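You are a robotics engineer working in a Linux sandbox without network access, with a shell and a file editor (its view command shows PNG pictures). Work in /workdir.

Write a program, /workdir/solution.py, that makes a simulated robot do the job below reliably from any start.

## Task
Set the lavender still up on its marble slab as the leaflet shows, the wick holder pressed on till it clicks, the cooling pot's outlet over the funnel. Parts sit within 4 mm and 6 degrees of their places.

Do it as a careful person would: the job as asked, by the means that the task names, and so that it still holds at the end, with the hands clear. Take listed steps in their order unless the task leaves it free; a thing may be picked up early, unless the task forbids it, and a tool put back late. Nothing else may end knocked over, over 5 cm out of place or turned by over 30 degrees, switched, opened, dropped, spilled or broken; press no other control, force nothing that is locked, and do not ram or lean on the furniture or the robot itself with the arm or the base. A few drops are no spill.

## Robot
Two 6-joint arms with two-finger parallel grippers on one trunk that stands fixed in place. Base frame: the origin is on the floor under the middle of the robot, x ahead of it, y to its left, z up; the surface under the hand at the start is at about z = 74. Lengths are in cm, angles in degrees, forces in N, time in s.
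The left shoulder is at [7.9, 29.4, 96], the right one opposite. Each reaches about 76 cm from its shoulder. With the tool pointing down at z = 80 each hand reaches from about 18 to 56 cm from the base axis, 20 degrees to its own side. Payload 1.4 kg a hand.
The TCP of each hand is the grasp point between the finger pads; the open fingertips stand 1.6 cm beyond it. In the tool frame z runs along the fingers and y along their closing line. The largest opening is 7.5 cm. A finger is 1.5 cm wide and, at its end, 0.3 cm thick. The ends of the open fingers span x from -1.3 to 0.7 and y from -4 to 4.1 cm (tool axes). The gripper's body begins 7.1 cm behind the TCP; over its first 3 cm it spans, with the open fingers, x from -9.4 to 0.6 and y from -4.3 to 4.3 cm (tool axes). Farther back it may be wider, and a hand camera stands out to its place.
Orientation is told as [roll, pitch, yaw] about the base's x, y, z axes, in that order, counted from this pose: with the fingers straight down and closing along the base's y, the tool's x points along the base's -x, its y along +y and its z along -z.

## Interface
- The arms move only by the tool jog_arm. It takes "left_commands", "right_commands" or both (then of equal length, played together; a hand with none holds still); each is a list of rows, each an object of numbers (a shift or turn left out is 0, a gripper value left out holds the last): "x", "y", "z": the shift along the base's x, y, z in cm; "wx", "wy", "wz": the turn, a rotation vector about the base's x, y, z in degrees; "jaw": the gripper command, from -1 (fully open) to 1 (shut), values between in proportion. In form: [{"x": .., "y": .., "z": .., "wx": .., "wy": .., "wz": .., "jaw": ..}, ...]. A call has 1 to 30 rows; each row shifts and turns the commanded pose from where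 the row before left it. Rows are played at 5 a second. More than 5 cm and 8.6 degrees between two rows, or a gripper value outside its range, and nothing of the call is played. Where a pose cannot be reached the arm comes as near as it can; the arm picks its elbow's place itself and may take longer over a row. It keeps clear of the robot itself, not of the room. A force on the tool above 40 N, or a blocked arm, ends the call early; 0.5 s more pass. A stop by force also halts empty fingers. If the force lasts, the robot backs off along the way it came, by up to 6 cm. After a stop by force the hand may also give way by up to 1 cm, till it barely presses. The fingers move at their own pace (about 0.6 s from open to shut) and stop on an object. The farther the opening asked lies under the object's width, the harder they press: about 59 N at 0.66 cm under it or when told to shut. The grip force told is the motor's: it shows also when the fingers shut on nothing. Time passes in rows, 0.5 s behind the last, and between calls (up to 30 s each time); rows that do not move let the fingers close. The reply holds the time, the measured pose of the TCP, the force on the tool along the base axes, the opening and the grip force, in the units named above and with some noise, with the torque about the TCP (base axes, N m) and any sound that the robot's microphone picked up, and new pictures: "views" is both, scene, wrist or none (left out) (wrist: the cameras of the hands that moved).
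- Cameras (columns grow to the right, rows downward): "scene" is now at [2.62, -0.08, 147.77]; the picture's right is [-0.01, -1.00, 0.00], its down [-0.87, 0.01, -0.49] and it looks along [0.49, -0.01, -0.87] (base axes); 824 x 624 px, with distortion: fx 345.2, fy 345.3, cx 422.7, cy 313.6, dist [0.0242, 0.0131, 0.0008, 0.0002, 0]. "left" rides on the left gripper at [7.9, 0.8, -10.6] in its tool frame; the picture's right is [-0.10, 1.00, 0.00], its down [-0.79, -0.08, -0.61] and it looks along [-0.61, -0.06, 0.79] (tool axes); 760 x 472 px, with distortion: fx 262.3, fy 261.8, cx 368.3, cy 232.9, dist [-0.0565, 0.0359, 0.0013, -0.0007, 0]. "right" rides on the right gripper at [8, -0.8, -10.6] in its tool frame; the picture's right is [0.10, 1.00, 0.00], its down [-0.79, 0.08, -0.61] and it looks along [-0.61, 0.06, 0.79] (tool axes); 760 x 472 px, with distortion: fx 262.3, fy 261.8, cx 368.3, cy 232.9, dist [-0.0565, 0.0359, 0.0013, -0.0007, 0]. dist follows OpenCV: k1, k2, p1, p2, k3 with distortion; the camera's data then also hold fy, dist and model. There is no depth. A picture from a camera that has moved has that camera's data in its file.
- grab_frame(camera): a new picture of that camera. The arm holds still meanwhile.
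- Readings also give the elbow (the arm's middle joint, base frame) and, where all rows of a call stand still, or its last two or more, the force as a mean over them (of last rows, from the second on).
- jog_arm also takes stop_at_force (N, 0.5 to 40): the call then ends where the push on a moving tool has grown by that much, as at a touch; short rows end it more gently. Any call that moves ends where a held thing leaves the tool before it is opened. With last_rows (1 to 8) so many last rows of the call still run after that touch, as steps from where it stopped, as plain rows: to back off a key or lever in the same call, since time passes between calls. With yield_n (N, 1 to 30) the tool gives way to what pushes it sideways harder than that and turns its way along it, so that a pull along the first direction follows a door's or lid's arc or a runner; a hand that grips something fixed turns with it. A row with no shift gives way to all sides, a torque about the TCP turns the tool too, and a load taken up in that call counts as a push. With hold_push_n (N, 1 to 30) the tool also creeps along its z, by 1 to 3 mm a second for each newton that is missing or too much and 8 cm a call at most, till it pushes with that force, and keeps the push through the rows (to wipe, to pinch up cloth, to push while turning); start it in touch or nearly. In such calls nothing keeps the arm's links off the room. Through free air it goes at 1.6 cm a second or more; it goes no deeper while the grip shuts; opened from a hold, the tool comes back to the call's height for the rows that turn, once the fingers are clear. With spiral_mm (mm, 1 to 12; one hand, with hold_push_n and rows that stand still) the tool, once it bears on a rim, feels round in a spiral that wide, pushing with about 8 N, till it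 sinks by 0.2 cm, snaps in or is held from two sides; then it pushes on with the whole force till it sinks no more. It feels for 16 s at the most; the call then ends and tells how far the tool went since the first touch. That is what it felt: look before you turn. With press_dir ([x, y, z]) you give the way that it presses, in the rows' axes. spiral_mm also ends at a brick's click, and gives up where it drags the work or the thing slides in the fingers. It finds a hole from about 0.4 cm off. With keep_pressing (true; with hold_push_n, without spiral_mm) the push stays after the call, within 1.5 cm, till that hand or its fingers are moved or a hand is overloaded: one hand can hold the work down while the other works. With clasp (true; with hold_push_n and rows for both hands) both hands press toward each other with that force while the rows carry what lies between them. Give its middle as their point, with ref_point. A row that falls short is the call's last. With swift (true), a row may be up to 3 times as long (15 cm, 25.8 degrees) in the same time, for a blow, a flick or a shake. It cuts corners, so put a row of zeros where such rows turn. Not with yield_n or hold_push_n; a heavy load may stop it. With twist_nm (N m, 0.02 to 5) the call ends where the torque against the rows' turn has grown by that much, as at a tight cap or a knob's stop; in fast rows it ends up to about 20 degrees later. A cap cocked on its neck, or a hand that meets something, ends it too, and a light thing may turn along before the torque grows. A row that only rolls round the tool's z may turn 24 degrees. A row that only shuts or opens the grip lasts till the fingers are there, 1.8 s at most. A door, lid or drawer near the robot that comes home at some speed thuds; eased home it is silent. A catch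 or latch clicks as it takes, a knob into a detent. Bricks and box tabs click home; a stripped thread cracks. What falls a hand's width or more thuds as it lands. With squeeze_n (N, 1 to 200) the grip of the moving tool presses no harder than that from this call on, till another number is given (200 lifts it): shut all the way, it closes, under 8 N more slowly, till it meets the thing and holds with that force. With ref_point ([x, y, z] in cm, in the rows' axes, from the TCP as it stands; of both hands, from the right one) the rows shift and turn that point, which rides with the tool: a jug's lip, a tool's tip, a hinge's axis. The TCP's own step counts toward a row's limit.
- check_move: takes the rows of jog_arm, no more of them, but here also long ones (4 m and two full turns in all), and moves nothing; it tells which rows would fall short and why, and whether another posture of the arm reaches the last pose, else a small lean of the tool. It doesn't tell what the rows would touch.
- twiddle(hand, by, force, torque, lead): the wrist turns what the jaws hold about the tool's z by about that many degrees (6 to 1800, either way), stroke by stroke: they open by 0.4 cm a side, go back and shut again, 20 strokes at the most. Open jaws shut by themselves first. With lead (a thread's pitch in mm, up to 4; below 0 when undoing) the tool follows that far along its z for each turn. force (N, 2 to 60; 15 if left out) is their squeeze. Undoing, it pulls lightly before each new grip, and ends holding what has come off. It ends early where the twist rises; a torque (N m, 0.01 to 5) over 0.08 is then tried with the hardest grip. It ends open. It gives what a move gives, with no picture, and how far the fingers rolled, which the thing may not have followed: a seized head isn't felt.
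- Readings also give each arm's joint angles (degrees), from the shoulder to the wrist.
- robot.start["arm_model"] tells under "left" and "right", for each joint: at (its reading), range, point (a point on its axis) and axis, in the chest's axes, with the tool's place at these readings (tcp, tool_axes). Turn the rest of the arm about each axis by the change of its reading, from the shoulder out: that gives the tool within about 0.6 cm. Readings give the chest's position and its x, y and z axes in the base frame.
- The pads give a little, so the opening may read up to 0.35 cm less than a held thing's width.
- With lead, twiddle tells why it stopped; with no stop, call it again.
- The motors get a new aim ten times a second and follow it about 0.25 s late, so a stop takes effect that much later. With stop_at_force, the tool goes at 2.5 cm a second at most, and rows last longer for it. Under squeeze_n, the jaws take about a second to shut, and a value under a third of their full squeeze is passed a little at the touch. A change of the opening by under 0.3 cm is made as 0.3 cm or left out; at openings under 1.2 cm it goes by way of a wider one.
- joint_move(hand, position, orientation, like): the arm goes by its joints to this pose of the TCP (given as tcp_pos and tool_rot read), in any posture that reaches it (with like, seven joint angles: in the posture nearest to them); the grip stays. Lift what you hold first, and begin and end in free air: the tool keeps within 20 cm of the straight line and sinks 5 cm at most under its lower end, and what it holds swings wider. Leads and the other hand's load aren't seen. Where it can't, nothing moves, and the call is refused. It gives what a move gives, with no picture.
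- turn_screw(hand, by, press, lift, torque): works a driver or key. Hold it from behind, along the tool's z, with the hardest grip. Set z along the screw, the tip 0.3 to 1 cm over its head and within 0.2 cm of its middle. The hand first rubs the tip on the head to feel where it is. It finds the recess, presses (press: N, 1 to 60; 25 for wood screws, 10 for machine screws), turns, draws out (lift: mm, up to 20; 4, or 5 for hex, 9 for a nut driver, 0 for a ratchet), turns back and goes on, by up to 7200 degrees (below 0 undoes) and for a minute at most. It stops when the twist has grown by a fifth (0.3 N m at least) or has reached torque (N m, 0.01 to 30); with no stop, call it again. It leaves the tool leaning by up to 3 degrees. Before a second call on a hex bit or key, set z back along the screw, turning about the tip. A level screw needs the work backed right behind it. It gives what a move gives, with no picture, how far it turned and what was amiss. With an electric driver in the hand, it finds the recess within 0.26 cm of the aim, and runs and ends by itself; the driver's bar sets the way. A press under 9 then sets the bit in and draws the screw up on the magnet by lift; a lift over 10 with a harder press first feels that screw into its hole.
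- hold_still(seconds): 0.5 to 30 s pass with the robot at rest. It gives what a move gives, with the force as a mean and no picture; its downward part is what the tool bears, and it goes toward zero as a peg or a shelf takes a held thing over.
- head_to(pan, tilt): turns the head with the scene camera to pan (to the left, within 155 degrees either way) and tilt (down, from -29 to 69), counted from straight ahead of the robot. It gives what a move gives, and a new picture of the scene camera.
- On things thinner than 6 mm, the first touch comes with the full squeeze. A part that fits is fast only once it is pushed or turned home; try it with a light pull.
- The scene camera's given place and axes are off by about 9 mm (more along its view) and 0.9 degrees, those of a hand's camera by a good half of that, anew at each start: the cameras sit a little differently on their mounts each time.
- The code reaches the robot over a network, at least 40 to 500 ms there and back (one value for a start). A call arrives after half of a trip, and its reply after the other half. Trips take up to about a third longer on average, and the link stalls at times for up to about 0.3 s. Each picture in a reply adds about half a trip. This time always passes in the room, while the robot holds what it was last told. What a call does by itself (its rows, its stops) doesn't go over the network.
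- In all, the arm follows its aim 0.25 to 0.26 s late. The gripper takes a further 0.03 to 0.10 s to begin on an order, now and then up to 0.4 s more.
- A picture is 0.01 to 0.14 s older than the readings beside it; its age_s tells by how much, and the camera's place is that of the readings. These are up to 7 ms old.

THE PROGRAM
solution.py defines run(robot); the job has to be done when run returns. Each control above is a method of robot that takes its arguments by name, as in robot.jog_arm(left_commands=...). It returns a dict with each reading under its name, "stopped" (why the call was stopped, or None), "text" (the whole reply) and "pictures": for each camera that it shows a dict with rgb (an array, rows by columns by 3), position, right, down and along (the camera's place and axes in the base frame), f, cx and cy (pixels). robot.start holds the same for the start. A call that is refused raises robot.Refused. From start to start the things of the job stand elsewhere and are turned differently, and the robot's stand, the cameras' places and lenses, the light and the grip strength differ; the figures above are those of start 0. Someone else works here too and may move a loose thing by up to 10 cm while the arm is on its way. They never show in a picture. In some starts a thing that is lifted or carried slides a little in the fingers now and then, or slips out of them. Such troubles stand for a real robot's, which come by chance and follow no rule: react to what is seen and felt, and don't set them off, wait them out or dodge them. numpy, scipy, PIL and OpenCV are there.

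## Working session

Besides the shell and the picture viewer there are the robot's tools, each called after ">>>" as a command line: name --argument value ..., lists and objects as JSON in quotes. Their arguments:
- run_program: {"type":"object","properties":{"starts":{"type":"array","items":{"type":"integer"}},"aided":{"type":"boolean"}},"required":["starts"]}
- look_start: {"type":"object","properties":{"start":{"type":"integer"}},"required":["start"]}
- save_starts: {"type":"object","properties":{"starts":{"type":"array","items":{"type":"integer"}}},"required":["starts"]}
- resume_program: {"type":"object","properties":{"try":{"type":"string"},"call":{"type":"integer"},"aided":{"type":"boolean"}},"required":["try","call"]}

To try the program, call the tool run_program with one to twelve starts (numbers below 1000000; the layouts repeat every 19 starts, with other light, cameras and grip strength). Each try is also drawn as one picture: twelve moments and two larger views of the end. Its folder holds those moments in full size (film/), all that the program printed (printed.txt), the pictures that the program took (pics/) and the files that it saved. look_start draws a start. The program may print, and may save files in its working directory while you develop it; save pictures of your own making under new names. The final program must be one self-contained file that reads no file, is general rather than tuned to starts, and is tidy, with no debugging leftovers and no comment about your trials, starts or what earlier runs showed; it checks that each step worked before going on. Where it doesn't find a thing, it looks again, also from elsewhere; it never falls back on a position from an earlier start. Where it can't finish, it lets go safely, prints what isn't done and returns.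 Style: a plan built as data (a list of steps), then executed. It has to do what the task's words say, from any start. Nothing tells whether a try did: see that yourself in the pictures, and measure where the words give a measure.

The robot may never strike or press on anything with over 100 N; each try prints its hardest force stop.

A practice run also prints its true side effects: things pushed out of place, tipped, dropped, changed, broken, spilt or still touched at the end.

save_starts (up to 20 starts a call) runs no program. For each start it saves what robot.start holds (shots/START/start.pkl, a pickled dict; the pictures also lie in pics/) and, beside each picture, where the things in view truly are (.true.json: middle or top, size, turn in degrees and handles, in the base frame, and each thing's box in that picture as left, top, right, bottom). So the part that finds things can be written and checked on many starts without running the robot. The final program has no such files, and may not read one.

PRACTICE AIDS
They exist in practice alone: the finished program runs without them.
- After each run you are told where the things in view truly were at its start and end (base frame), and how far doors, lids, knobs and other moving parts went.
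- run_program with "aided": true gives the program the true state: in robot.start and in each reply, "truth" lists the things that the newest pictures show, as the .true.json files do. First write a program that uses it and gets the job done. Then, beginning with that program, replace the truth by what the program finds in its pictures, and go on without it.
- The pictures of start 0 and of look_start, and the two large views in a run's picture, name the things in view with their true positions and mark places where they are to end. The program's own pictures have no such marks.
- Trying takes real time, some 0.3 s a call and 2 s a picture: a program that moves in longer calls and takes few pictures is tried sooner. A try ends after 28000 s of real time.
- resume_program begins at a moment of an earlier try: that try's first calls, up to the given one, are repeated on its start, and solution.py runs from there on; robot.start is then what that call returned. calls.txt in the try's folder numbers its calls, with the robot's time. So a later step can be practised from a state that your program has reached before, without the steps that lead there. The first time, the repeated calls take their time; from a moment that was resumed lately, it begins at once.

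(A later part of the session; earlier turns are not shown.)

```bash
cd /workdir/dev; cat src/40_sight.py src/42_fit.py
```

```text
# ----------------------------------------------------------------------------------- pictures

DIRECTIONS = 8
CLEAR_EDGE = 0.035
REACH = 60
MARGINS = ((0, 0), (REACH, REACH), (REACH, REACH))
PAINTS = ["table", "white", "grey", "black", "blue", "purple", "wood", "copper", "brass", "walnut", "steel"]


class View:
    """One picture, with its lens and the pose of its camera (x right, y down, z along)."""

    def __init__(self, picture):
        self.rgb, self.dist = picture["rgb"], np.array(picture["dist"], float)
        self.focal = np.array([picture["f"], picture["fy"]])
        self.centre = np.array([picture["cx"], picture["cy"]])
        axes = np.array([picture["right"], picture["down"], picture["along"]]).T
        self.eye = pose(picture["position"], Rotation.from_matrix(axes).as_matrix())
        self.tones = cv2.GaussianBlur(np.sqrt(self.rgb.astype(np.float32) / 255 + 0.02), (0, 0), 0.7)
        self.free = np.pad(np.ones(np.subtract(self.rgb.shape[:2], 6), np.uint8), 3)
        self.palette = PAINTS[:-1]

    def pixels(self, points):
        seen = local(self.eye, points)
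        x, y = np.moveaxis(seen[..., :2] / np.maximum(seen[..., 2:], 0.5), -1, 0)
        k1, k2, p1, p2, _ = self.dist
        r = np.minimum(x * x + y * y, 6)
        gain = 1 + k1 * r + k2 * r * r + 2 * p1 * y + 2 * p2 * x
        return np.stack([x * gain + p2 * r, y * gain + p1 * r], -1) * self.focal + self.centre

    def rays(self, pixels):
        plane = (np.reshape(pixels, (-1, 1, 2)) - self.centre) / self.focal
        plane = cv2.undistortPointsIter(plane, np.eye(3), self.dist, None, None, (3, 30, 1e-8))[:, 0]
        return unit(np.c_[plane, np.ones(len(plane))]) @ self.eye[:3, :3].T

    def meeting(self, pixels, height):
        """Where the rays through pixels meet a level plane."""
        rays = self.rays(pixels)
        return self.eye[:3, 3] + rays * ((height - self.eye[2, 3]) / np.minimum(rays[:, 2], -1e-3))[:, None]

    def sample(self, image, pixels):
        if not len(pixels):
            return np.zeros(pixels.shape[:-1] + image.shape[2:])
        values = cv2.remap(image, pixels.reshape(len(pixels), -1, 2).astype(np.float32), None, cv2.INTER_LINEAR)
        return values.reshape(pixels.shape[:-1] + image.shape[2:])

    def shows(self, points):
        inside = self.sample(self.free, self.pixels(points)) > 0
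        return inside & (local(self.eye, points)[:, 2] > 3)

    def mask_fingers(self, tool, opening):
        outline = np.vstack([FINGER, (0.6, 3.4, -6.3), (0.6, 3.4, -8), (-4.8, 0, -8)]) + [0, opening / 2, 0]
        covered = np.zeros_like(self.free)
        for side in (1, -1):
            cv2.fillPoly(covered, [np.round(self.pixels(apply(tool, outline * [1, side, 1]))).astype(np.int32)], 1)
        covered[335:] = 1
        self.free[cv2.dilate(covered, np.ones((9, 9), np.uint8)) > 0] = 0

    def mask_spheres(self, centres, radii):
        depths = local(self.eye, centres)[:, 2]
        ahead = depths > np.maximum(0.4 * norm(centres - self.eye[:3, 3]), 5)
        for pixel, radius in zip(self.pixels(centres[ahead]), ((1.2 * radii + 2) * self.focal[0] / depths)[ahead]):
            cv2.circle(self.free, tuple(int(p) for p in pixel), int(radius), 0, -1)

    def without(self, things):
        """A copy without the edges and colours that known things account for.

        All that stands out from the table then counts a little toward every paint.
        """
        view = deepcopy(self)
        layers, view.palette = {paint: view.paint(paint) for paint in PAINTS}, PAINTS
        for part, frame in things:
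            pixels, normals, _ = Outline(self, part, frame, things).drawn(frame)
            strokes = pixels[:, None] + normals[:, None, ::-1] * [(4, -4), (-4, 4)]
            cv2.polylines(view.free, np.round(strokes).astype(np.int32), False, 0, 3)
            hull = cv2.convexHull(np.round(self.pixels(apply(frame, part.skin)).clip(-4000, 4000)).astype(np.int32))
            for paint in (part.paint, "steel", "grey") if len(pixels) else ():
                cv2.fillConvexPoly(layers[paint], hull, 0)
        for paint in PAINTS[1:]:
            np.maximum(layers[paint], 0.6 * layers["steel"], out=layers[paint])
        vars(view).pop("ridges", None)
        return view

    def peaks(self, pixels, normals, reach):
        """Offsets and strengths of the edges that cross the lines along the normals."""
        steps = np.arange(-2 * reach - 3, 2 * reach + 4) / 2
        lines = pixels[:, None] + steps[:, None] * normals[:, None]
        beside = 1.2 * normals[:, None, ::-1] * [1, -1]
        tones = sum(self.sample(self.tones, lines + k * beside) for k in (-1, 0, 1)) / 3
        slope = norm(tones[:, 2:] - tones[:, :-2])
        left, middle, right = slope[:, :-2], slope[:, 1:-1], slope[:, 2:]
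        peak = (middle > left) & (middle >= right) & (self.sample(self.free, lines[:, 2:-2]) > 0)
        return steps[2:-2] + peak * (left - right) / np.minimum(left - 2 * middle + right, -1e-9) / 4, middle * peak

    @cached_property
    def ridges(self):
        """For each of several directions, where edges run across it, less the clutter about."""
        dx, dy = (cv2.Sobel(self.tones, -1, *order, scale=0.25) for order in ((1, 0), (0, 1)))
        xx, xy, yy = (cv2.transform(a * b, np.ones((1, 3))) for a, b in ((dx, dx), (dx, dy), (dy, dy)))
        layers = []
        for angle in np.arange(DIRECTIONS) * np.pi / DIRECTIONS:
            cos, sin = float(np.cos(angle)), float(np.sin(angle))
            across = np.maximum(cos * cos * xx + 2 * cos * sin * xy + sin * sin * yy, 0)
            ridge = np.minimum(np.sqrt(across) * (across / (xx + yy + 1e-6)) ** 2 / 0.07, 1) * self.free
            layers.append(cv2.GaussianBlur(ridge, (0, 0), 0.9) - 0.7 * cv2.blur(ridge, (13, 13)))
        return np.pad(layers, MARGINS)

    @cached_property
    def paints(self):
        """For each paint, how much each pixel looks like it, judged against the table top."""
        logs = np.log(cv2.GaussianBlur(self.rgb.astype(np.float32), (0, 0), 0.7) + 8)
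        spots = np.array(list(product(range(28, 75, 2), range(-46, 47, 2), [TABLE])))
        spots = spots[self.shows(spots)]
        samples = self.sample(logs, self.pixels(spots)) if len(spots) else logs[::20, ::20].reshape(-1, 3)
        warmth = samples[:, 0] - samples[:, 2]
        red, green, blue = cv2.split(logs - np.median(samples[warmth <= np.percentile(warmth, 70)], axis=0))
        warm, leaf, light = red - blue, green - (red + blue) / 2, (red + green + blue) / 3
        metal, yellow = ramp(warm, 0.5, 1.1), leaf / np.maximum(warm, 0.5)
        pale = ramp(warm, 0.06, 0.22) * ramp(warm, 0.7, 0.5)
        looks = {"table": ramp(abs(warm), 0.25, 0.12) * ramp(abs(leaf), 0.12, 0.06) * ramp(light, -0.9, -0.6),
                 "white": pale * ramp(light, -0.25, 0.15),
                 "grey": pale * ramp(light, -0.7, -0.4) * ramp(light, 0.55, 0.3),
                 "black": ramp(light, -0.6, -1.0) * ramp(abs(warm), 0.7, 0.45),
                 "blue": ramp(warm, -0.3, -0.65),
                 "purple": ramp(leaf, -0.12, -0.3) * ramp(warm, 0.6, 0.3),
                 "wood": ramp(warm, 0.42, 0.6) * ramp(warm, 1.3, 1.0) * ramp(light, -0.6, -0.2),
                 "copper": metal * ramp(yellow, 0.28, 0.17),
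                 "brass": metal * ramp(yellow, 0.1, 0.2),
                 "walnut": metal * ramp(abs(yellow - 0.13), 0.16, 0.07) * ramp(light, -0.2, -0.5)}
        looks["steel"] = (1 - looks["table"]) * np.maximum(ramp(light, -0.7, -0.3), ramp(abs(warm), 0.45, 0.7))
        return np.pad([looks[paint] * self.free for paint in PAINTS], MARGINS)

    def paint(self, name):
        return self.paints[PAINTS.index(name), REACH:-REACH, REACH:-REACH]


def first(row):
    return row[0]


def ramp(values, zero, one):
    return np.clip((values - zero) / (one - zero), 0, 1)


def slide(stack, layers, pixels, weights, reach):
    """The weighted sum of a stack's layers at pixels, for every shift of them up to reach."""
    windows = sliding_window_view(stack, (2 * reach + 1,) * 2, axis=(1, 2))
    last = np.subtract(windows.shape[2:0:-1], 1)
    columns, rows = np.clip(np.round(pixels).astype(int) + REACH - reach, 0, last).T
    return np.tensordot(weights.astype(np.float32), windows[layers, rows, columns], 1)


def summits(score, count):
    """The shifts at the highest local peaks of a score, with their heights."""
    rows, columns = np.nonzero(score == cv2.dilate(score, np.ones((3, 3), np.uint8)))
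    best = np.argsort(-score[rows, columns])[:count]
    return np.c_[columns, rows][best] - len(score) // 2, score[rows, columns][best]


def paint_score(view, part, frame, reach, others=()):
    """How well the colours inside and around a part's outline suit it, for every shift."""
    eye, corners = view.eye[:3, 3], view.pixels(apply(frame, part.skin))
    low, size = corners.min(0), np.ptp(corners, axis=0)
    step = np.sqrt(size.prod()) / 20 + 0.1
    grid = np.stack(np.meshgrid(*[np.arange(a - 4 * step, a + b + 4 * step, step) for a, b in zip(low, size)]), -1)
    pixels = grid.reshape(-1, 2)
    rays, distance = view.rays(pixels), norm(apply(frame, part.middle)[0] - eye)
    usable = view.sample(view.free, pixels) > 0
    for other, place in others:
        usable &= ~other.hides(local(place, eye + rays * distance), local(place, eye))
    paints = np.full(len(pixels), "", object)
    for shape in part.shapes:
        place = frame @ shape.frame
        paints[shape.hides(local(place, eye + rays * (distance + part.radius)), local(place, eye))] = shape.paint
    covered = (paints != "").astype(np.uint8).reshape(grid.shape[:2])
    around = usable & (cv2.dilate(covered, np.ones((7, 7), np.uint8)) > cv2.dilate(covered, None)).ravel()
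    paints[around] = part.paint
    inside = usable & np.isin(paints, view.palette) & ~around
    weights = (inside / max(inside.sum(), 1) - around / max(around.sum(), 1))[inside | around]
    layers = np.array([PAINTS.index(paint) for paint in paints[inside | around]], int)
    return slide(view.paints, layers, pixels[inside | around], weights, reach)


class Outline:
    """The edges of a part that a view ought to show."""

    def __init__(self, view, part, frame, others=()):
        self.eye = local(frame, view.eye[:3, 3])
        self.gap = np.clip(4 * norm(self.eye - part.middle) / view.focal[0], part.radius / 45, 0.8)
        rows = part.edges(self.eye, self.gap)
        points = apply(frame, rows[:, :3])
        keep = view.shows(points)
        for other, place in others:
            sight = unit(view.eye[:3, 3] - points)
            near = keep & (norm(np.cross(apply(place, other.middle) - points, sight)) < other.radius)
            if near.any():
                keep[near] = ~other.hides(local(place, points[near]), local(place, view.eye[:3, 3]))
        self.view, self.part, self.rows, self.weights = view, part, rows[keep], rows[keep, 6]
        self.share = self.weights.sum() / (rows[:, 6].sum() + 1e-9)
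        self.enough = self.weights.sum() > (8 if self.share > 0.3 else 30)

    def middle(self, frame):
        return apply(frame, np.average(self.rows[:, :3], 0, self.weights))[0]

    def drawn(self, frame):
        """Pixels, their normals, and how far the body's motions move them along these."""
        points = apply(frame, self.rows[:, :3])
        pixels = self.view.pixels(points)
        slopes = (self.view.pixels(points[:, None] + 1e-3 * np.eye(3)) - pixels[:, None]) * 1e3
        along = unit(np.einsum("na,nab->nb", self.rows[:, 3:6] @ frame[:3, :3].T, slopes))
        normals = along[:, ::-1] * [1, -1]
        pull = np.einsum("nab,nb->na", slopes, normals)
        return pixels, normals, np.c_[pull, np.cross(points - frame[:3, 3], pull)]

    def overlap(self, frame, reach):
        """How well the outline lies on the picture's edges, for every shift up to reach."""
        pixels, normals, _ = self.drawn(frame)
        layers = np.round(heading(normals) / 180 * DIRECTIONS).astype(int) % DIRECTIONS
        return slide(self.view.ridges, layers, pixels, self.weights / self.weights.sum(), reach)


def nearest_edges(offsets, strengths, expected, width):
    merit = np.minimum(strengths, 2 * CLEAR_EDGE) * np.exp(-0.5 * ((offsets - expected[:, None]) / width) ** 2)
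    best = np.arange(len(merit)), merit.argmax(1)
    return offsets[best], np.minimum(strengths[best] / CLEAR_EDGE, 1) ** 2


def settle(outline, frame, expected, stiffness, widths):
    """Pulls an outline onto the edges near it, against springs toward the expected pose."""
    for width in widths:
        pixels, normals, jacobian = outline.drawn(frame)
        offsets, strengths = outline.view.peaks(pixels, normals, int(2 * width + 2))
        step, strain = np.zeros(6), motion_between(expected, frame)
        for _ in range(4):
            found, clear = nearest_edges(offsets, strengths, jacobian @ step, width)
            trust = outline.weights * clear / (1 + ((found - jacobian @ step) / (0.6 * width)) ** 2) ** 2
            information = (jacobian.T * trust) @ jacobian / width ** 2
            pull = (jacobian.T * trust) @ found / width ** 2
            step = np.linalg.solve(information + stiffness, pull - stiffness @ strain)
        frame = nudged(frame, step)
    return frame, information, trust.sum() / outline.weights.sum()



@dataclass
class Fit:
    """A pose that suits a picture, with what the picture alone says about it."""
    frame: np.ndarray
    information: np.ndarray
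    pull: np.ndarray
    quality: float
    surprise: float
    outline: Outline

    @property
    def merit(self):
        return self.quality - 0.006 * self.surprise

    def evidence(self, expected):
        """Information matrix and vector about the expected pose, capped for the shapes' flaws."""
        view, middle = self.outline.view, self.outline.middle(self.frame)
        sight = middle - view.eye[:3, 3]
        pixels = self.outline.drawn(self.frame)[0]
        flaw = (0.3 / (norm(pixels.std(0)) + 1) + 0.002) * max(0.5 / self.quality, 1) ** 2 * self.outline.part.gloss
        floor = block_diag(np.eye(3) * (0.2 * norm(sight) / view.focal[0] + 0.01) ** 2
                           + np.outer(sight, sight) * flaw ** 2, np.eye(3) * (1.5 * flaw) ** 2)
        lever = carried(self.frame[:3, 3] - middle)
        cap = np.linalg.inv(np.eye(6) + self.information @ lever @ floor @ lever.T)
        return cap @ self.information, cap @ (self.information @ motion_between(expected, self.frame) + self.pull)


def guesses(outline, part, expected, spread, others):
    """Poses within the spread at which an outline roughly meets the picture, and by how many pixels."""
    view, middle = outline.view, outline.middle(expected)
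    jacobian = outline.drawn(expected)[2]
    metric = (jacobian.T * outline.weights) @ jacobian / outline.weights.sum()
    blur = np.sqrt(np.trace(metric @ spread))
    if blur < 1.2:
        return [expected], blur
    shifting = (view.pixels(middle + 1e-3 * np.eye(3)) - view.pixels(middle)).T * 1e3 @ carried(middle - expected[:3, 3])[:3]
    shift_spread = shifting @ spread @ shifting.T + 0.3 * np.eye(2)
    gain = spread @ shifting.T @ np.linalg.inv(shift_spread)
    root = np.linalg.cholesky(spread - gain @ shifting @ spread + 1e-10 * np.eye(6))
    sizes, modes = np.linalg.eigh(root.T @ metric @ root)
    reach = int(min(3.5 * np.sqrt(shift_spread.diagonal().max()) + 2, REACH))
    shifts = np.stack(np.meshgrid(*[np.arange(-reach, reach + 1)] * 2), -1)
    base = -0.006 * np.sum(shifts @ np.linalg.inv(shift_spread) * shifts, axis=-1)
    if blur > 2.5 and part.paint:
        base += 0.6 * paint_score(view, part, expected, reach, others)

    def tried(amounts):
        frame = nudged(expected, root @ amounts)
        score = (outline.overlap(frame, reach) + base - 0.006 * amounts @ amounts).astype(np.float32)
        return [(height, nudged(frame, gain @ shift), amounts) for shift, height in zip(*summits(score, 2))]

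    found = tried(np.zeros(6))
    for mode in modes.T[:-4:-1]:
        count = int(min(np.percentile(abs(jacobian @ root @ mode), 95) * 1.2, 8))
        best = max(found, key=first)[2]
        found += [each for k in range(-count, count + 1) if k for each in tried(best + 3 * k / count * mode)]
    found.sort(key=first, reverse=True)
    return [frame for height, frame, _ in found[:4] if height > found[0][0] - 0.12], np.sqrt(sizes[:-1].sum() + 1)


def fit(view, part, expected, spread, others=()):
    """The best fit of a part to a view, or None where too little of it would show.

    The spread is widened, so that the fit says what the picture shows rather than what was expected.
    """
    outline = Outline(view, part, expected, others)
    if not outline.enough:
        return None
    spread = 2.5 * spread + np.diag(np.repeat([0.06, 0.004], 3) ** 2)
    stiffness, fits = np.linalg.inv(spread), []
    starts, blur = guesses(outline, part, expected, spread, others)
    for frame in starts:
        if blur > 1.2:
            frame = settle(outline, frame, expected, stiffness, [w for w in (8, 5, 3, 2) if w < 1 + blur])[0]
        again = outline if frame is expected else Outline(view, part, frame, others)
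        if again.enough:
            frame, information, quality = settle(again, frame, expected, stiffness, (1.5, 1, 1))
            strain = motion_between(expected, frame)
            fits.append(Fit(frame, information, stiffness @ strain, quality, strain @ stiffness @ strain, again))
    return max(fits, key=lambda each: each.merit, default=None)


class Fingers:
    """The outline of the open fingers, which shows how a camera sits on its hand."""
    paint, middle, radius, gloss = None, np.zeros(3), 5.0, 1.0

    @staticmethod
    def edges(eye, gap):
        rows = []
        for side, (start, end) in product((1, -1), zip(FINGER, FINGER[1:])):
            count = max(3, int(norm(end - start) / gap))
            points = start + (np.arange(count)[:, None] + 0.5) / count * (end - start) + (0, WIDEST / 2, 0)
            rows.append(np.c_[points, np.tile(np.r_[unit(end - start), 1], (count, 1))] * (1, side, 1, 1, side, 1, 1))
        return np.vstack(rows)
```

```bash
cd /workdir/dev; cat src/45_find.py src/47_fallen.py
```

```text
# ------------------------------------------------------------------- finding parts on the table

LARGE = ("slab", "leaflet", "pipe rest")
LIKELY = 0.95
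# What tells the yaw of a nearly round part: a line along its spout or post, and the gap to the free space beside it.
FINS = {"pot": (np.linspace((3.9, 0, 1.88), (7.0, 0, 1.72), 12), 0.85),
        "trivet": (np.linspace((2.85, 2.85, 1.3), (2.85, 2.85, 4.5), 12), 1.3)}


def table_spots(view):
    """A grid of points on as much of the table top as the view shows."""
    top = view.paint("table") > 0.5
    top = cv2.morphologyEx(top.astype(np.uint8), cv2.MORPH_OPEN, np.ones((7, 7), np.uint8))
    spots = np.array(list(product(np.arange(20, 92, 0.7), np.arange(-64, 64, 0.7), [TABLE])))
    spots = spots[view.shows(spots)]
    pieces = cv2.connectedComponents(cv2.dilate(top, np.ones((11, 11), np.uint8)))[1] * top
    middle = view.sample(pieces.astype(np.float32), np.round(view.pixels(spots[abs(spots[:, 1]) < 35])))
    if not middle.any():
        return spots[:0]
    piece = np.bincount(middle[middle > 0].astype(int)).argmax()
    cv2.fillConvexPoly(top, cv2.convexHull(cv2.findNonZero((pieces == piece).astype(np.uint8))), 2)
    return spots[view.sample(top, view.pixels(spots)) == 2]


def likeness(view, part, frame, reach):
    """The best score of a part near a pose on the table, and the pose that has it."""
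    outline = Outline(view, part, frame)
    if outline.share < 0.35:
        return 0.0, frame
    score = outline.overlap(frame, reach) * min(1, outline.share + 0.3) + paint_score(view, part, frame, reach)
    (shift,), (height,) = summits(score, 1)
    mark = apply(frame, part.mark)
    return height, pose(view.meeting(view.pixels(mark) + shift, mark[0, 2])[0] - mark[0]) @ frame


def open_spots(view, spots, things):
    """Which of the spots are neither taken up nor hidden by things."""
    keep = np.ones(len(spots), bool)
    for part, frame in things:
        keep &= ~part.hides(local(frame, spots + UP), local(frame, view.eye[:3, 3]))
        keep &= part.distance(local(frame, spots + 0.9 * UP)) > 0.2
    return keep


def candidates(view, spots, part, rest, yaws, paint, count=30):
    """Likely poses of a part that rests in a given way where a paint shows, with their scores."""
    if not len(spots):
        return []
    spacing = np.clip(0.55 * part.radius, 2, 10)
    scale = view.focal[0] / np.median(norm(spots - view.eye[:3, 3]))
    paint = cv2.GaussianBlur(paint, (0, 0), 0.25 * min(part.radius, 15) * scale + 0.5)
    amounts = view.sample(paint, view.pixels(spots + apply(rest, part.mark)))
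    seeds = []
    while amounts.max() > 0.2 and len(seeds) < count:
        seeds.append(spots[amounts.argmax()])
        amounts[norm(spots - seeds[-1]) < 1.5 * spacing] = 0

    def best(frame, turns, reach):
        mark = apply(frame, part.mark)[0]
        turned = standing(mark, np.array(turns, float)) @ pose(-mark) @ frame
        return max((likeness(view, part, each, reach) for each in turned), key=first)

    reach = min(int(0.9 * spacing * scale), REACH)
    found = sorted((best(pose(seed) @ rest, yaws, reach) for seed in seeds), key=first)[-8:]
    if len(yaws) > 1:
        found = [best(frame, (-8, -4, 0, 4, 8), reach // 2 + 1) for _, frame in found]
    return [best(frame, (-4, -2, 0, 2, 4) if len(yaws) > 1 else (0,), reach // 2 + 1) for _, frame in found]


def yaws_to_try(name):
    if name == "leaflet":
        return range(-120, -59, 12)
    period = KIT[name].period
    return range(0, period or 1, 20 if name in LARGE else period // 3 or 1)


def turned_right(view, name, frame):
    """A part's pose turned to where its spout or posts stand out from the table, and how plainly."""
    part, (line, gap), eye = KIT[name], FINS[name], view.eye[:3, 3]
    frames = frame @ standing((0, 0, 0), np.arange(0, 360, 2.0))
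    points = apply(frames, line)
    across = gap * unit(np.cross(points[:, -1:] - points[:, :1], points - eye))
    ground = np.maximum(view.paint("table"), view.paint("white"))
    on, left, right = (view.sample(ground, view.pixels(points + k * across)) for k in (0, 1, -1))
    points = points.reshape(-1, 3)
    seen = view.shows(points) & ~part.shapes[0].hides(local(frame, points), local(frame, eye))
    score = (((left + right) / 4 + np.minimum(left, right) / 2 - on - 0.15) * seen.reshape(on.shape)).mean(1)
    score = gaussian_filter1d(score.reshape(-1, part.period // 2).mean(0), 1.5, mode="wrap")
    return frames[score.argmax()], score.max()


def on_its_rest(view, rest):
    """The pose of the pipe, which can turn about the post of its rest."""
    frames = rest @ standing(PIPE_AT_REST.seat, np.array(PIPE_TURNS, float))
    scores = [likeness(view, KIT["pipe"], frame, 3)[0] for frame in frames]
    return frames[np.argmax(scores + 0.3 * np.equal(PIPE_TURNS, 0))]


def survey(view, names, known):
    """The poses of the named parts that stand on the table in a view, clear of the known things.

    The large things are found first. The small parts then share the likely places out.
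    """
    spots, found = table_spots(view), {}

    def share_out(group):
        places, scores, frames = [], np.zeros((len(group), 8 * len(group))), {}
        things = [(KIT[name], frame) for name, frame in {**known, **found}.items()]
        free = spots[open_spots(view, spots, things)]
        for row, name in enumerate(group):
            part = KIT[name]
            for score, frame in candidates(view, free, part, part.resting(), yaws_to_try(name), view.paint(part.paint)):
                spot = apply(frame, part.mark) * LEVEL + TABLE * UP
                column = next((k for k, at in enumerate(places) if norm(at - spot) < 2.8), len(places))
                places += [spot] * (column == len(places))
                if score > max(LIKELY * (0.6 if name == "leaflet" else 1), scores[row, column]) and open_spots(view, spot, things):
                    scores[row, column], frames[row, column] = score, frame
        found.update({group[row]: frames[row, column] for row, column in zip(*linear_sum_assignment(-scores))
                      if (row, column) in frames})

    for name in LARGE:
        if name in names:
            share_out([name])
    if "pipe" in names and "pipe rest" in {**known, **found}:
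        found["pipe"] = on_its_rest(view, {**known, **found}["pipe rest"])
    share_out([name for name in names if name not in (*LARGE, "pipe")])
    for name in found.keys() & FINS.keys():
        found[name] = turned_right(view, name, found[name])[0]
    return found


# ------------------------------------------------------------------- finding parts that have fallen

TILTS = (30, 60, 90, 120, 150, 180)
ROUGHLY = spreads(0.4, 8)
BETWEEN_VIEWS = spreads(0.15, 0.5)
UNDECIDED = 0.42
RECOGNISED = 0.52


def onto_tops(spots, things):
    """The spots, raised onto the slab or the board of the pipe rest where these cover them."""
    for part, frame in things:
        if part in (KIT["slab"], KIT["pipe rest"]):
            board = part.shapes[0]
            spots = spots + np.outer(board.distance(local(frame, spots + 0.5 * UP)) < 0, board.high[2] * UP)
    return spots


def can_rest(part, frame, things, play):
    """Whether a part in this pose neither floats nor reaches into anything by more than the play."""
    skin = apply(frame, part.skin)
    gap = min([skin[:, 2].min() - TABLE] + [other.distance(local(place, skin)).min() for other, place in things])
    return -play < gap < play + 0.3


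def rummage(view, name, spots, things, tilts=()):
    """Likely poses, with their scores, of a part that may stand, lie or lean at these tilts at one of the spots."""
    part, found = KIT[name], []
    paint = np.maximum(view.paint(part.paint), (1 - view.paint("table")) / 3)
    spots = onto_tops(spots, things)
    spots = spots[view.shows(spots) & open_spots(view, spots, things)]
    side, spin = part.lying[0]
    for rest in [(0, 0), *part.lying, *((tilt, spin) for tilt in tilts if abs(tilt - side) > 12)]:
        yaws = range(0, 360, 12 if name == "pipe" else 24) if rest[0] % 180 else yaws_to_try(name)
        found += candidates(view, spots, part, part.resting(*rest), yaws, paint, 14)
    return sorted((each for each in found if can_rest(part, each[1], things, 1.6)), key=first, reverse=True)


def likely_spots(view, name, last, things):
    """The spots in a wide view at which a part may be that was last seen in some pose, the best first."""
    found = [(score, apply(frame, KIT[name].mark)[0])
             for score, frame in rummage(view.without(things), name, table_spots(view), things) if score > 0.6]
    return [spot for _, spot in sorted(found, key=lambda each: 0.01 * norm(each[1] - last[:3, 3]) - each[0])]


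def distinct(part, frames):
    """The poses that differ from all before them."""
    kept = []
    for frame in frames:
        if all(norm(apply(frame, part.middle) - apply(other, part.middle)) > 1.2 or frame[:3, 2] @ other[:3, 2] < 0.96
               or (part.period and frame[:3, 0] @ other[:3, 0] < 0.5) for other in kept):
            kept.append(frame)
            yield frame


def recognise(views, name, spot, things, hunches):
    """How well close views show a part that may have fallen near a spot, and its pose.

    The hunches are poses to be tried in any case. Upright poses win where it is close.
    """
    part, tilts = KIT[name], () if name in ("pipe", "trivet") else TILTS
    views = [view.without(things) for view in views]
    around = np.array([(x, y, TABLE) for x, y in product(np.arange(-7, 7, 0.7), repeat=2) if np.hypot(x, y) < 6.5])

    def judged(frame, views):
        lever = carried(frame[:3, 3] - apply(frame, part.middle)[0])
        spread, scores = lever @ ROUGHLY @ lever.T, dict.fromkeys(views, UNDECIDED)
        for view in views * 2:
            if found := fit(view, part, frame, spread, things):
                score = found.quality + 0.8 * paint_score(view, part, found.frame, 2, things).max()
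                scores[view] = UNDECIDED + (score - UNDECIDED) * min(1, found.outline.share + 0.2)
                frame, spread = found.frame, np.linalg.inv(np.linalg.inv(spread) + found.evidence(frame)[0]) + BETWEEN_VIEWS
        return np.mean(list(scores.values())) + 0.04 * (not is_fallen(frame)), frame

    found = [judged(hunch, views) for hunch in hunches if norm(apply(hunch, part.mark)[0, :2] - spot[:2]) < 6.5]
    for k, view in enumerate(views):
        frames = [frame for _, frame in rummage(view, name, spot * LEVEL + around, things, tilts)]
        judgements = [judged(frame, views[k:] + views[:k]) for frame in islice(distinct(part, frames), 10)]
        found += [each for each in judgements if can_rest(part, each[1], things, 0.7)]
    return max(found, key=first, default=(0, None))
```

```bash
cd /workdir/dev; cat src/50_belief.py src/55_scene.py
```

```text
# ------------------------------------------------------------------------------------- belief

# An arm's errors: joint offsets, flex under its weight, backlash, base shift, and the slack that is left.
OFFSETS, FLEX, BACKLASH, BASE, SLACK = slice(0, 6), slice(6, 12), slice(12, 18), slice(18, 21), slice(21, 27)
SLACK_SPREAD = spreads(0.15, 0.3)
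ARM_SPREAD = block_diag(np.diag(np.r_[[2.2] * 6, 0.01, 0.15, 0.15, 0.4, 0.4, 0.4, [0.12] * 6, 0.2, 0.2, 0.3] ** 2),
                        SLACK_SPREAD)


class Belief:
    """A Kalman filter over the errors of both arms and the poses of cameras and things.

    A camera or thing either stands in the room or rides with a hand; its pose and its errors
    are then kept in that hand's tool frame.
    """

    def __init__(self):
        self.covariance, self.slots = np.zeros((0, 0)), {}
        self.errors, self.postures, self.frames, self.carriers = {}, {}, {}, {}
        for hand in SIDES:
            self.errors[hand] = np.zeros(len(ARM_SPREAD))
            self.postures[hand] = STRAIGHT_AHEAD, np.zeros(6)
            self.open(hand, ARM_SPREAD)
            self.put(hand + " camera", MOUNTS[hand], spreads((0.35, 0.35, 0.45), 0.35), hand)

    def open(self, name, spread):
        """Starts the errors of something afresh."""
        if name not in self.slots:
            self.slots[name] = slice(len(self.covariance), len(self.covariance) + len(spread))
            self.covariance = np.pad(self.covariance, (0, len(spread)))
        slot = self.slots[name]
        self.covariance[slot], self.covariance[:, slot] = 0, 0
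        self.covariance[slot, slot] = spread

    def put(self, name, frame, spread, carrier=None):
        self.frames[name], self.carriers[name] = frame, carrier
        self.open(name, spread)

    def doubt(self, name, spread):
        self.covariance[self.slots[name], self.slots[name]] += spread

    def moved(self, hand, joints, sense):
        """Takes a new reading of an arm; its slack is forgotten as the posture changes."""
        kept = np.exp(-norm(joints - self.postures[hand][0]) / 25)
        self.postures[hand] = joints, sense
        slot = np.arange(len(self.covariance))[self.slots[hand]][SLACK]
        self.errors[hand][SLACK] *= kept
        self.covariance[slot] *= kept
        self.covariance[:, slot] *= kept
        self.covariance[np.ix_(slot, slot)] += (1 - kept ** 2) * SLACK_SPREAD

    def bias(self, hand, joints):
        """By how much the joints truly stand off their readings."""
        errors = self.errors[hand]
        return errors[OFFSETS] + errors[FLEX] * LINKAGES[hand].weight_moments(joints)

    def tool(self, hand, joints):
        """The true pose of a tool at these readings."""
        errors, sense = self.errors[hand], self.postures[hand][1]
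        tool = LINKAGES[hand].tool(joints + self.bias(hand, joints) + errors[BACKLASH] * sense)
        return nudged(tool, errors[SLACK] + np.r_[errors[BASE], 0, 0, 0])

    def posture(self, hand, tool):
        """The readings at which a tool truly has this pose; NaN where there are none."""
        linkage = LINKAGES[hand]
        joints = linkage.solve(tool) - self.bias(hand, self.postures[hand][0])
        for _ in range(3):
            if np.isfinite(joints).all():
                joints = joints + np.linalg.solve(linkage.jacobian(joints + self.bias(hand, joints), tool[:3, 3]),
                                                  motion_between(self.tool(hand, joints), tool))
        return joints

    def locate(self, name):
        """The pose of something in the room, and how it depends on the filter's errors."""
        slopes = np.zeros((6, len(self.covariance)))
        if name in SIDES:
            (joints, sense), linkage = self.postures[name], LINKAGES[name]
            tool = self.tool(name, joints)
            turning = linkage.jacobian(joints + self.bias(name, joints), tool[:3, 3])
            slopes[:, self.slots[name]] = np.c_[turning, turning * linkage.weight_moments(joints), turning * sense,
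                                                np.eye(6, 3), np.eye(6)]
            return tool, slopes
        base = np.eye(4)
        if self.carriers[name]:
            base, slopes = self.locate(self.carriers[name])
            slopes = carried(base[:3, :3] @ self.frames[name][:3, 3]) @ slopes
        slopes[:, self.slots[name]] = block_diag(base[:3, :3], base[:3, :3])
        return base @ self.frames[name], slopes

    def frame(self, name):
        return self.locate(name)[0]

    def against(self, name, other):
        """The pose of something, and how the errors move it as seen from something else."""
        (frame, slopes), (base, base_slopes) = self.locate(name), self.locate(other)
        return frame, slopes - carried(frame[:3, 3] - base[:3, 3]) @ base_slopes

    def hand_over(self, name, carrier):
        """Lets a thing ride with a hand from now on, or stand in the room."""
        frame, slopes = self.against(name, carrier) if carrier else self.locate(name)
        back = np.linalg.inv(self.frame(carrier)) if carrier else np.eye(4)
        change = np.eye(len(self.covariance))
        change[self.slots[name]] = block_diag(back[:3, :3], back[:3, :3]) @ slopes
        self.covariance = change @ self.covariance @ change.T
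        self.frames[name], self.carriers[name] = back @ frame, carrier

    def learn(self, slopes, information, vector):
        """Takes in evidence, in information form, about the quantities slopes @ errors."""
        shared = self.covariance @ slopes.T
        gain = shared @ np.linalg.inv(np.eye(len(slopes)) + information @ slopes @ shared)
        self.covariance -= gain @ information @ shared.T
        self.covariance = (self.covariance + self.covariance.T) / 2
        correction = gain @ vector
        for name, slot in self.slots.items():
            if name in SIDES:
                self.errors[name] += correction[slot]
            else:
                self.frames[name] = nudged(self.frames[name], correction[slot])

    def tie(self, name, other, frame, spread):
        """Takes in that a thing has this pose and is fixed to another, within a spread."""
        now, slopes = self.against(name, other) if other else self.locate(name)
        information = np.linalg.inv(spread)
        self.learn(slopes, information, information @ motion_between(now, frame))


class Scene(Belief):
    """The belief, fed with pictures."""

    def __init__(self):
        super().__init__()
        self.openings = dict.fromkeys(SIDES, WIDEST)
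        self.things, self.unsure, self.setbacks = [], {}, []

    @property
    def missing(self):
        return [name for name in KIT if name not in self.things]

    def placed(self, *left_out):
        """The known things with their poses, as obstacles or as what blocks a view."""
        return [(KIT[name], self.frame(name)) for name in self.things if name not in left_out]

    def arm_spheres(self, hand):
        joints = self.postures[hand][0]
        return LINKAGES[hand].spheres(joints + self.bias(hand, joints), self.openings[hand])

    def view(self, camera, picture):
        """A picture with its camera's likely pose, and with the robot's own body masked."""
        view = View(picture)
        view.eye = self.frame(camera)
        for hand in SIDES:
            if camera == hand + " camera":
                view.mask_fingers(self.frame(hand), self.openings[hand])
            else:
                view.mask_spheres(*self.arm_spheres(hand))
        return view

    def take(self, found, name, camera):
        frame, slopes = self.against(name, camera)
        self.learn(slopes, *found.evidence(frame))

    def see_fingers(self, hand, picture):
        camera, view = hand + " camera", View(picture)
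        view.eye = self.frame(camera)
        view.tones = np.minimum(view.tones, np.percentile(view.tones[380:470, 300:440], 60) + 0.14)
        tool, slopes = self.against(hand, camera)
        found = fit(view, Fingers, tool, slopes @ self.covariance @ slopes.T)
        if found and found.quality > 0.4:
            self.take(found, hand, camera)
        return found

    def add(self, name, frame, spread=None):
        """Notes a part that was found standing on the table or, given a spread, in any pose."""
        if spread is None:
            spread = spreads((1.5, 1.5, 0.033), (0.1, 0.1, 4 if KIT[name].period else 0.1))
        self.put(name, frame, spread)
        self.things.append(name)
        if name in FINS:
            self.unsure[name] = 0.0

    def lose(self, name):
        """Forgets a thing that is no longer where it was."""
        self.carriers[name] = None
        self.unsure.pop(name, None)
        self.things = [other for other in self.things if other != name]

    def slip(self, name, sink, shift, swing, tilt, twist):
        """The spread of a held part that may sink, shift, swing about the closing line, tilt, and twist about the upright."""
        spread, up = spreads(shift, (tilt, swing, tilt)), self.frame(self.carriers[name])[2, :3]
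        spread[:3, :3] += sink ** 2 * np.outer(up, up)
        spread[3:, 3:] += np.radians(twist) ** 2 * np.outer(up, up)
        lever = carried(self.frames[name][:3, 3] - PAD)
        return lever @ spread @ lever.T

    def gripped(self, name, hand, grip):
        """Notes that the fingers have closed on a part, which they may have turned to suit their pads."""
        self.hand_over(name, hand)
        self.unsure.pop(name, None)
        tilt = 2.0 if grip.beside else 0.8
        self.doubt(name, self.slip(name, 0, (0.1, 0.2, 0.1), tilt, tilt, 6 * bool(KIT[name].period)))

    def seated(self, step, goal):
        """Notes that a part was let go in its seat, where it rights itself."""
        self.hand_over(step.part, None)
        if step.lie:
            return self.doubt(step.part, ROUGHLY)
        off = abs(self.frame(step.part) - goal)[:3, 3]
        self.doubt(step.part, spreads(off + (0.1, 0.1, 0.15), (2, 2, 3 * bool(KIT[step.part].period))))
        yaw, play = heading((goal if step.also else self.frame(step.part))[:3, 0]), 0.15 if step.onto else 5
        self.tie(step.part, step.onto, standing(goal[:3, 3], yaw), spreads((play, play, 0.05), (0.5, 0.5, 0.7 if step.also else 10)))

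    def try_fit(self, view, camera, name, doubt=np.zeros((6, 6))):
        """Fits one thing to a view; `doubt` widens the spread of its pose for this fit."""
        view.eye = self.frame(camera)
        frame, slopes = self.against(name, camera)
        own = slopes[:, self.slots[name]]
        spread = slopes @ self.covariance @ slopes.T + own @ doubt @ own.T
        return fit(view, KIT[name], frame, spread, self.placed(name))

    def presence(self, name, found):
        """How plainly a thing shows where it was fitted, by its edges and its colours."""
        return found.quality + 0.4 * paint_score(found.outline.view, KIT[name], found.frame, 2, self.placed(name)).max()

    def check_yaws(self, view):
        """Turns nearly round parts to the yaw that the plainest view so far has shown."""
        for name, plainest in list(self.unsure.items()):
            frame, plain = turned_right(view, name, self.frame(name))
            turn = wrapped(heading(frame[:3, 0] @ self.frame(name)[:3, :3]), KIT[name].period)
            if plain > plainest + 0.02 and abs(turn) > 10:
                self.frames[name] = frame
                spin = np.r_[0, 0, 0, np.radians(5) * frame[:3, 2]]
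                self.doubt(name, np.outer(spin, spin))
            self.unsure[name] = max(plain, plainest)
            if plain > 0.25:
                del self.unsure[name]

    def see(self, view, camera, main=None, mishap=None):
        """Fits all things in a view, the plainest first and the `main` one last, and returns their fits.

        A mishap may have upset the main thing within that spread; this is believed only if it fits far better.
        """
        fits = {}
        sizes = {name: KIT[name].radius / norm(apply(self.frame(name), KIT[name].middle)[0] - view.eye[:3, 3])
                 for name in self.things if name != "leaflet" or camera == "head"}
        for name in sorted(sizes, key=lambda name: (name == main, -sizes[name])):
            if sizes[name] * view.focal[0] < 7 and camera != "head":
                continue
            found = self.try_fit(view, camera, name)
            if found and name == main and mishap is not None:
                upset = self.try_fit(view, camera, name, mishap)
                if upset and upset.quality > max((1.2 if KIT[name].period else 1.6) * found.quality, 0.25):
                    self.doubt(name, mishap)
                    found = upset
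            if found:
                fits[name] = found
                if found.quality > (0.22 if name == main else 0.3) and found.surprise < 30:
                    self.take(found, name, camera)
        view.eye = self.frame(camera)
        self.check_yaws(view)
        return fits
```

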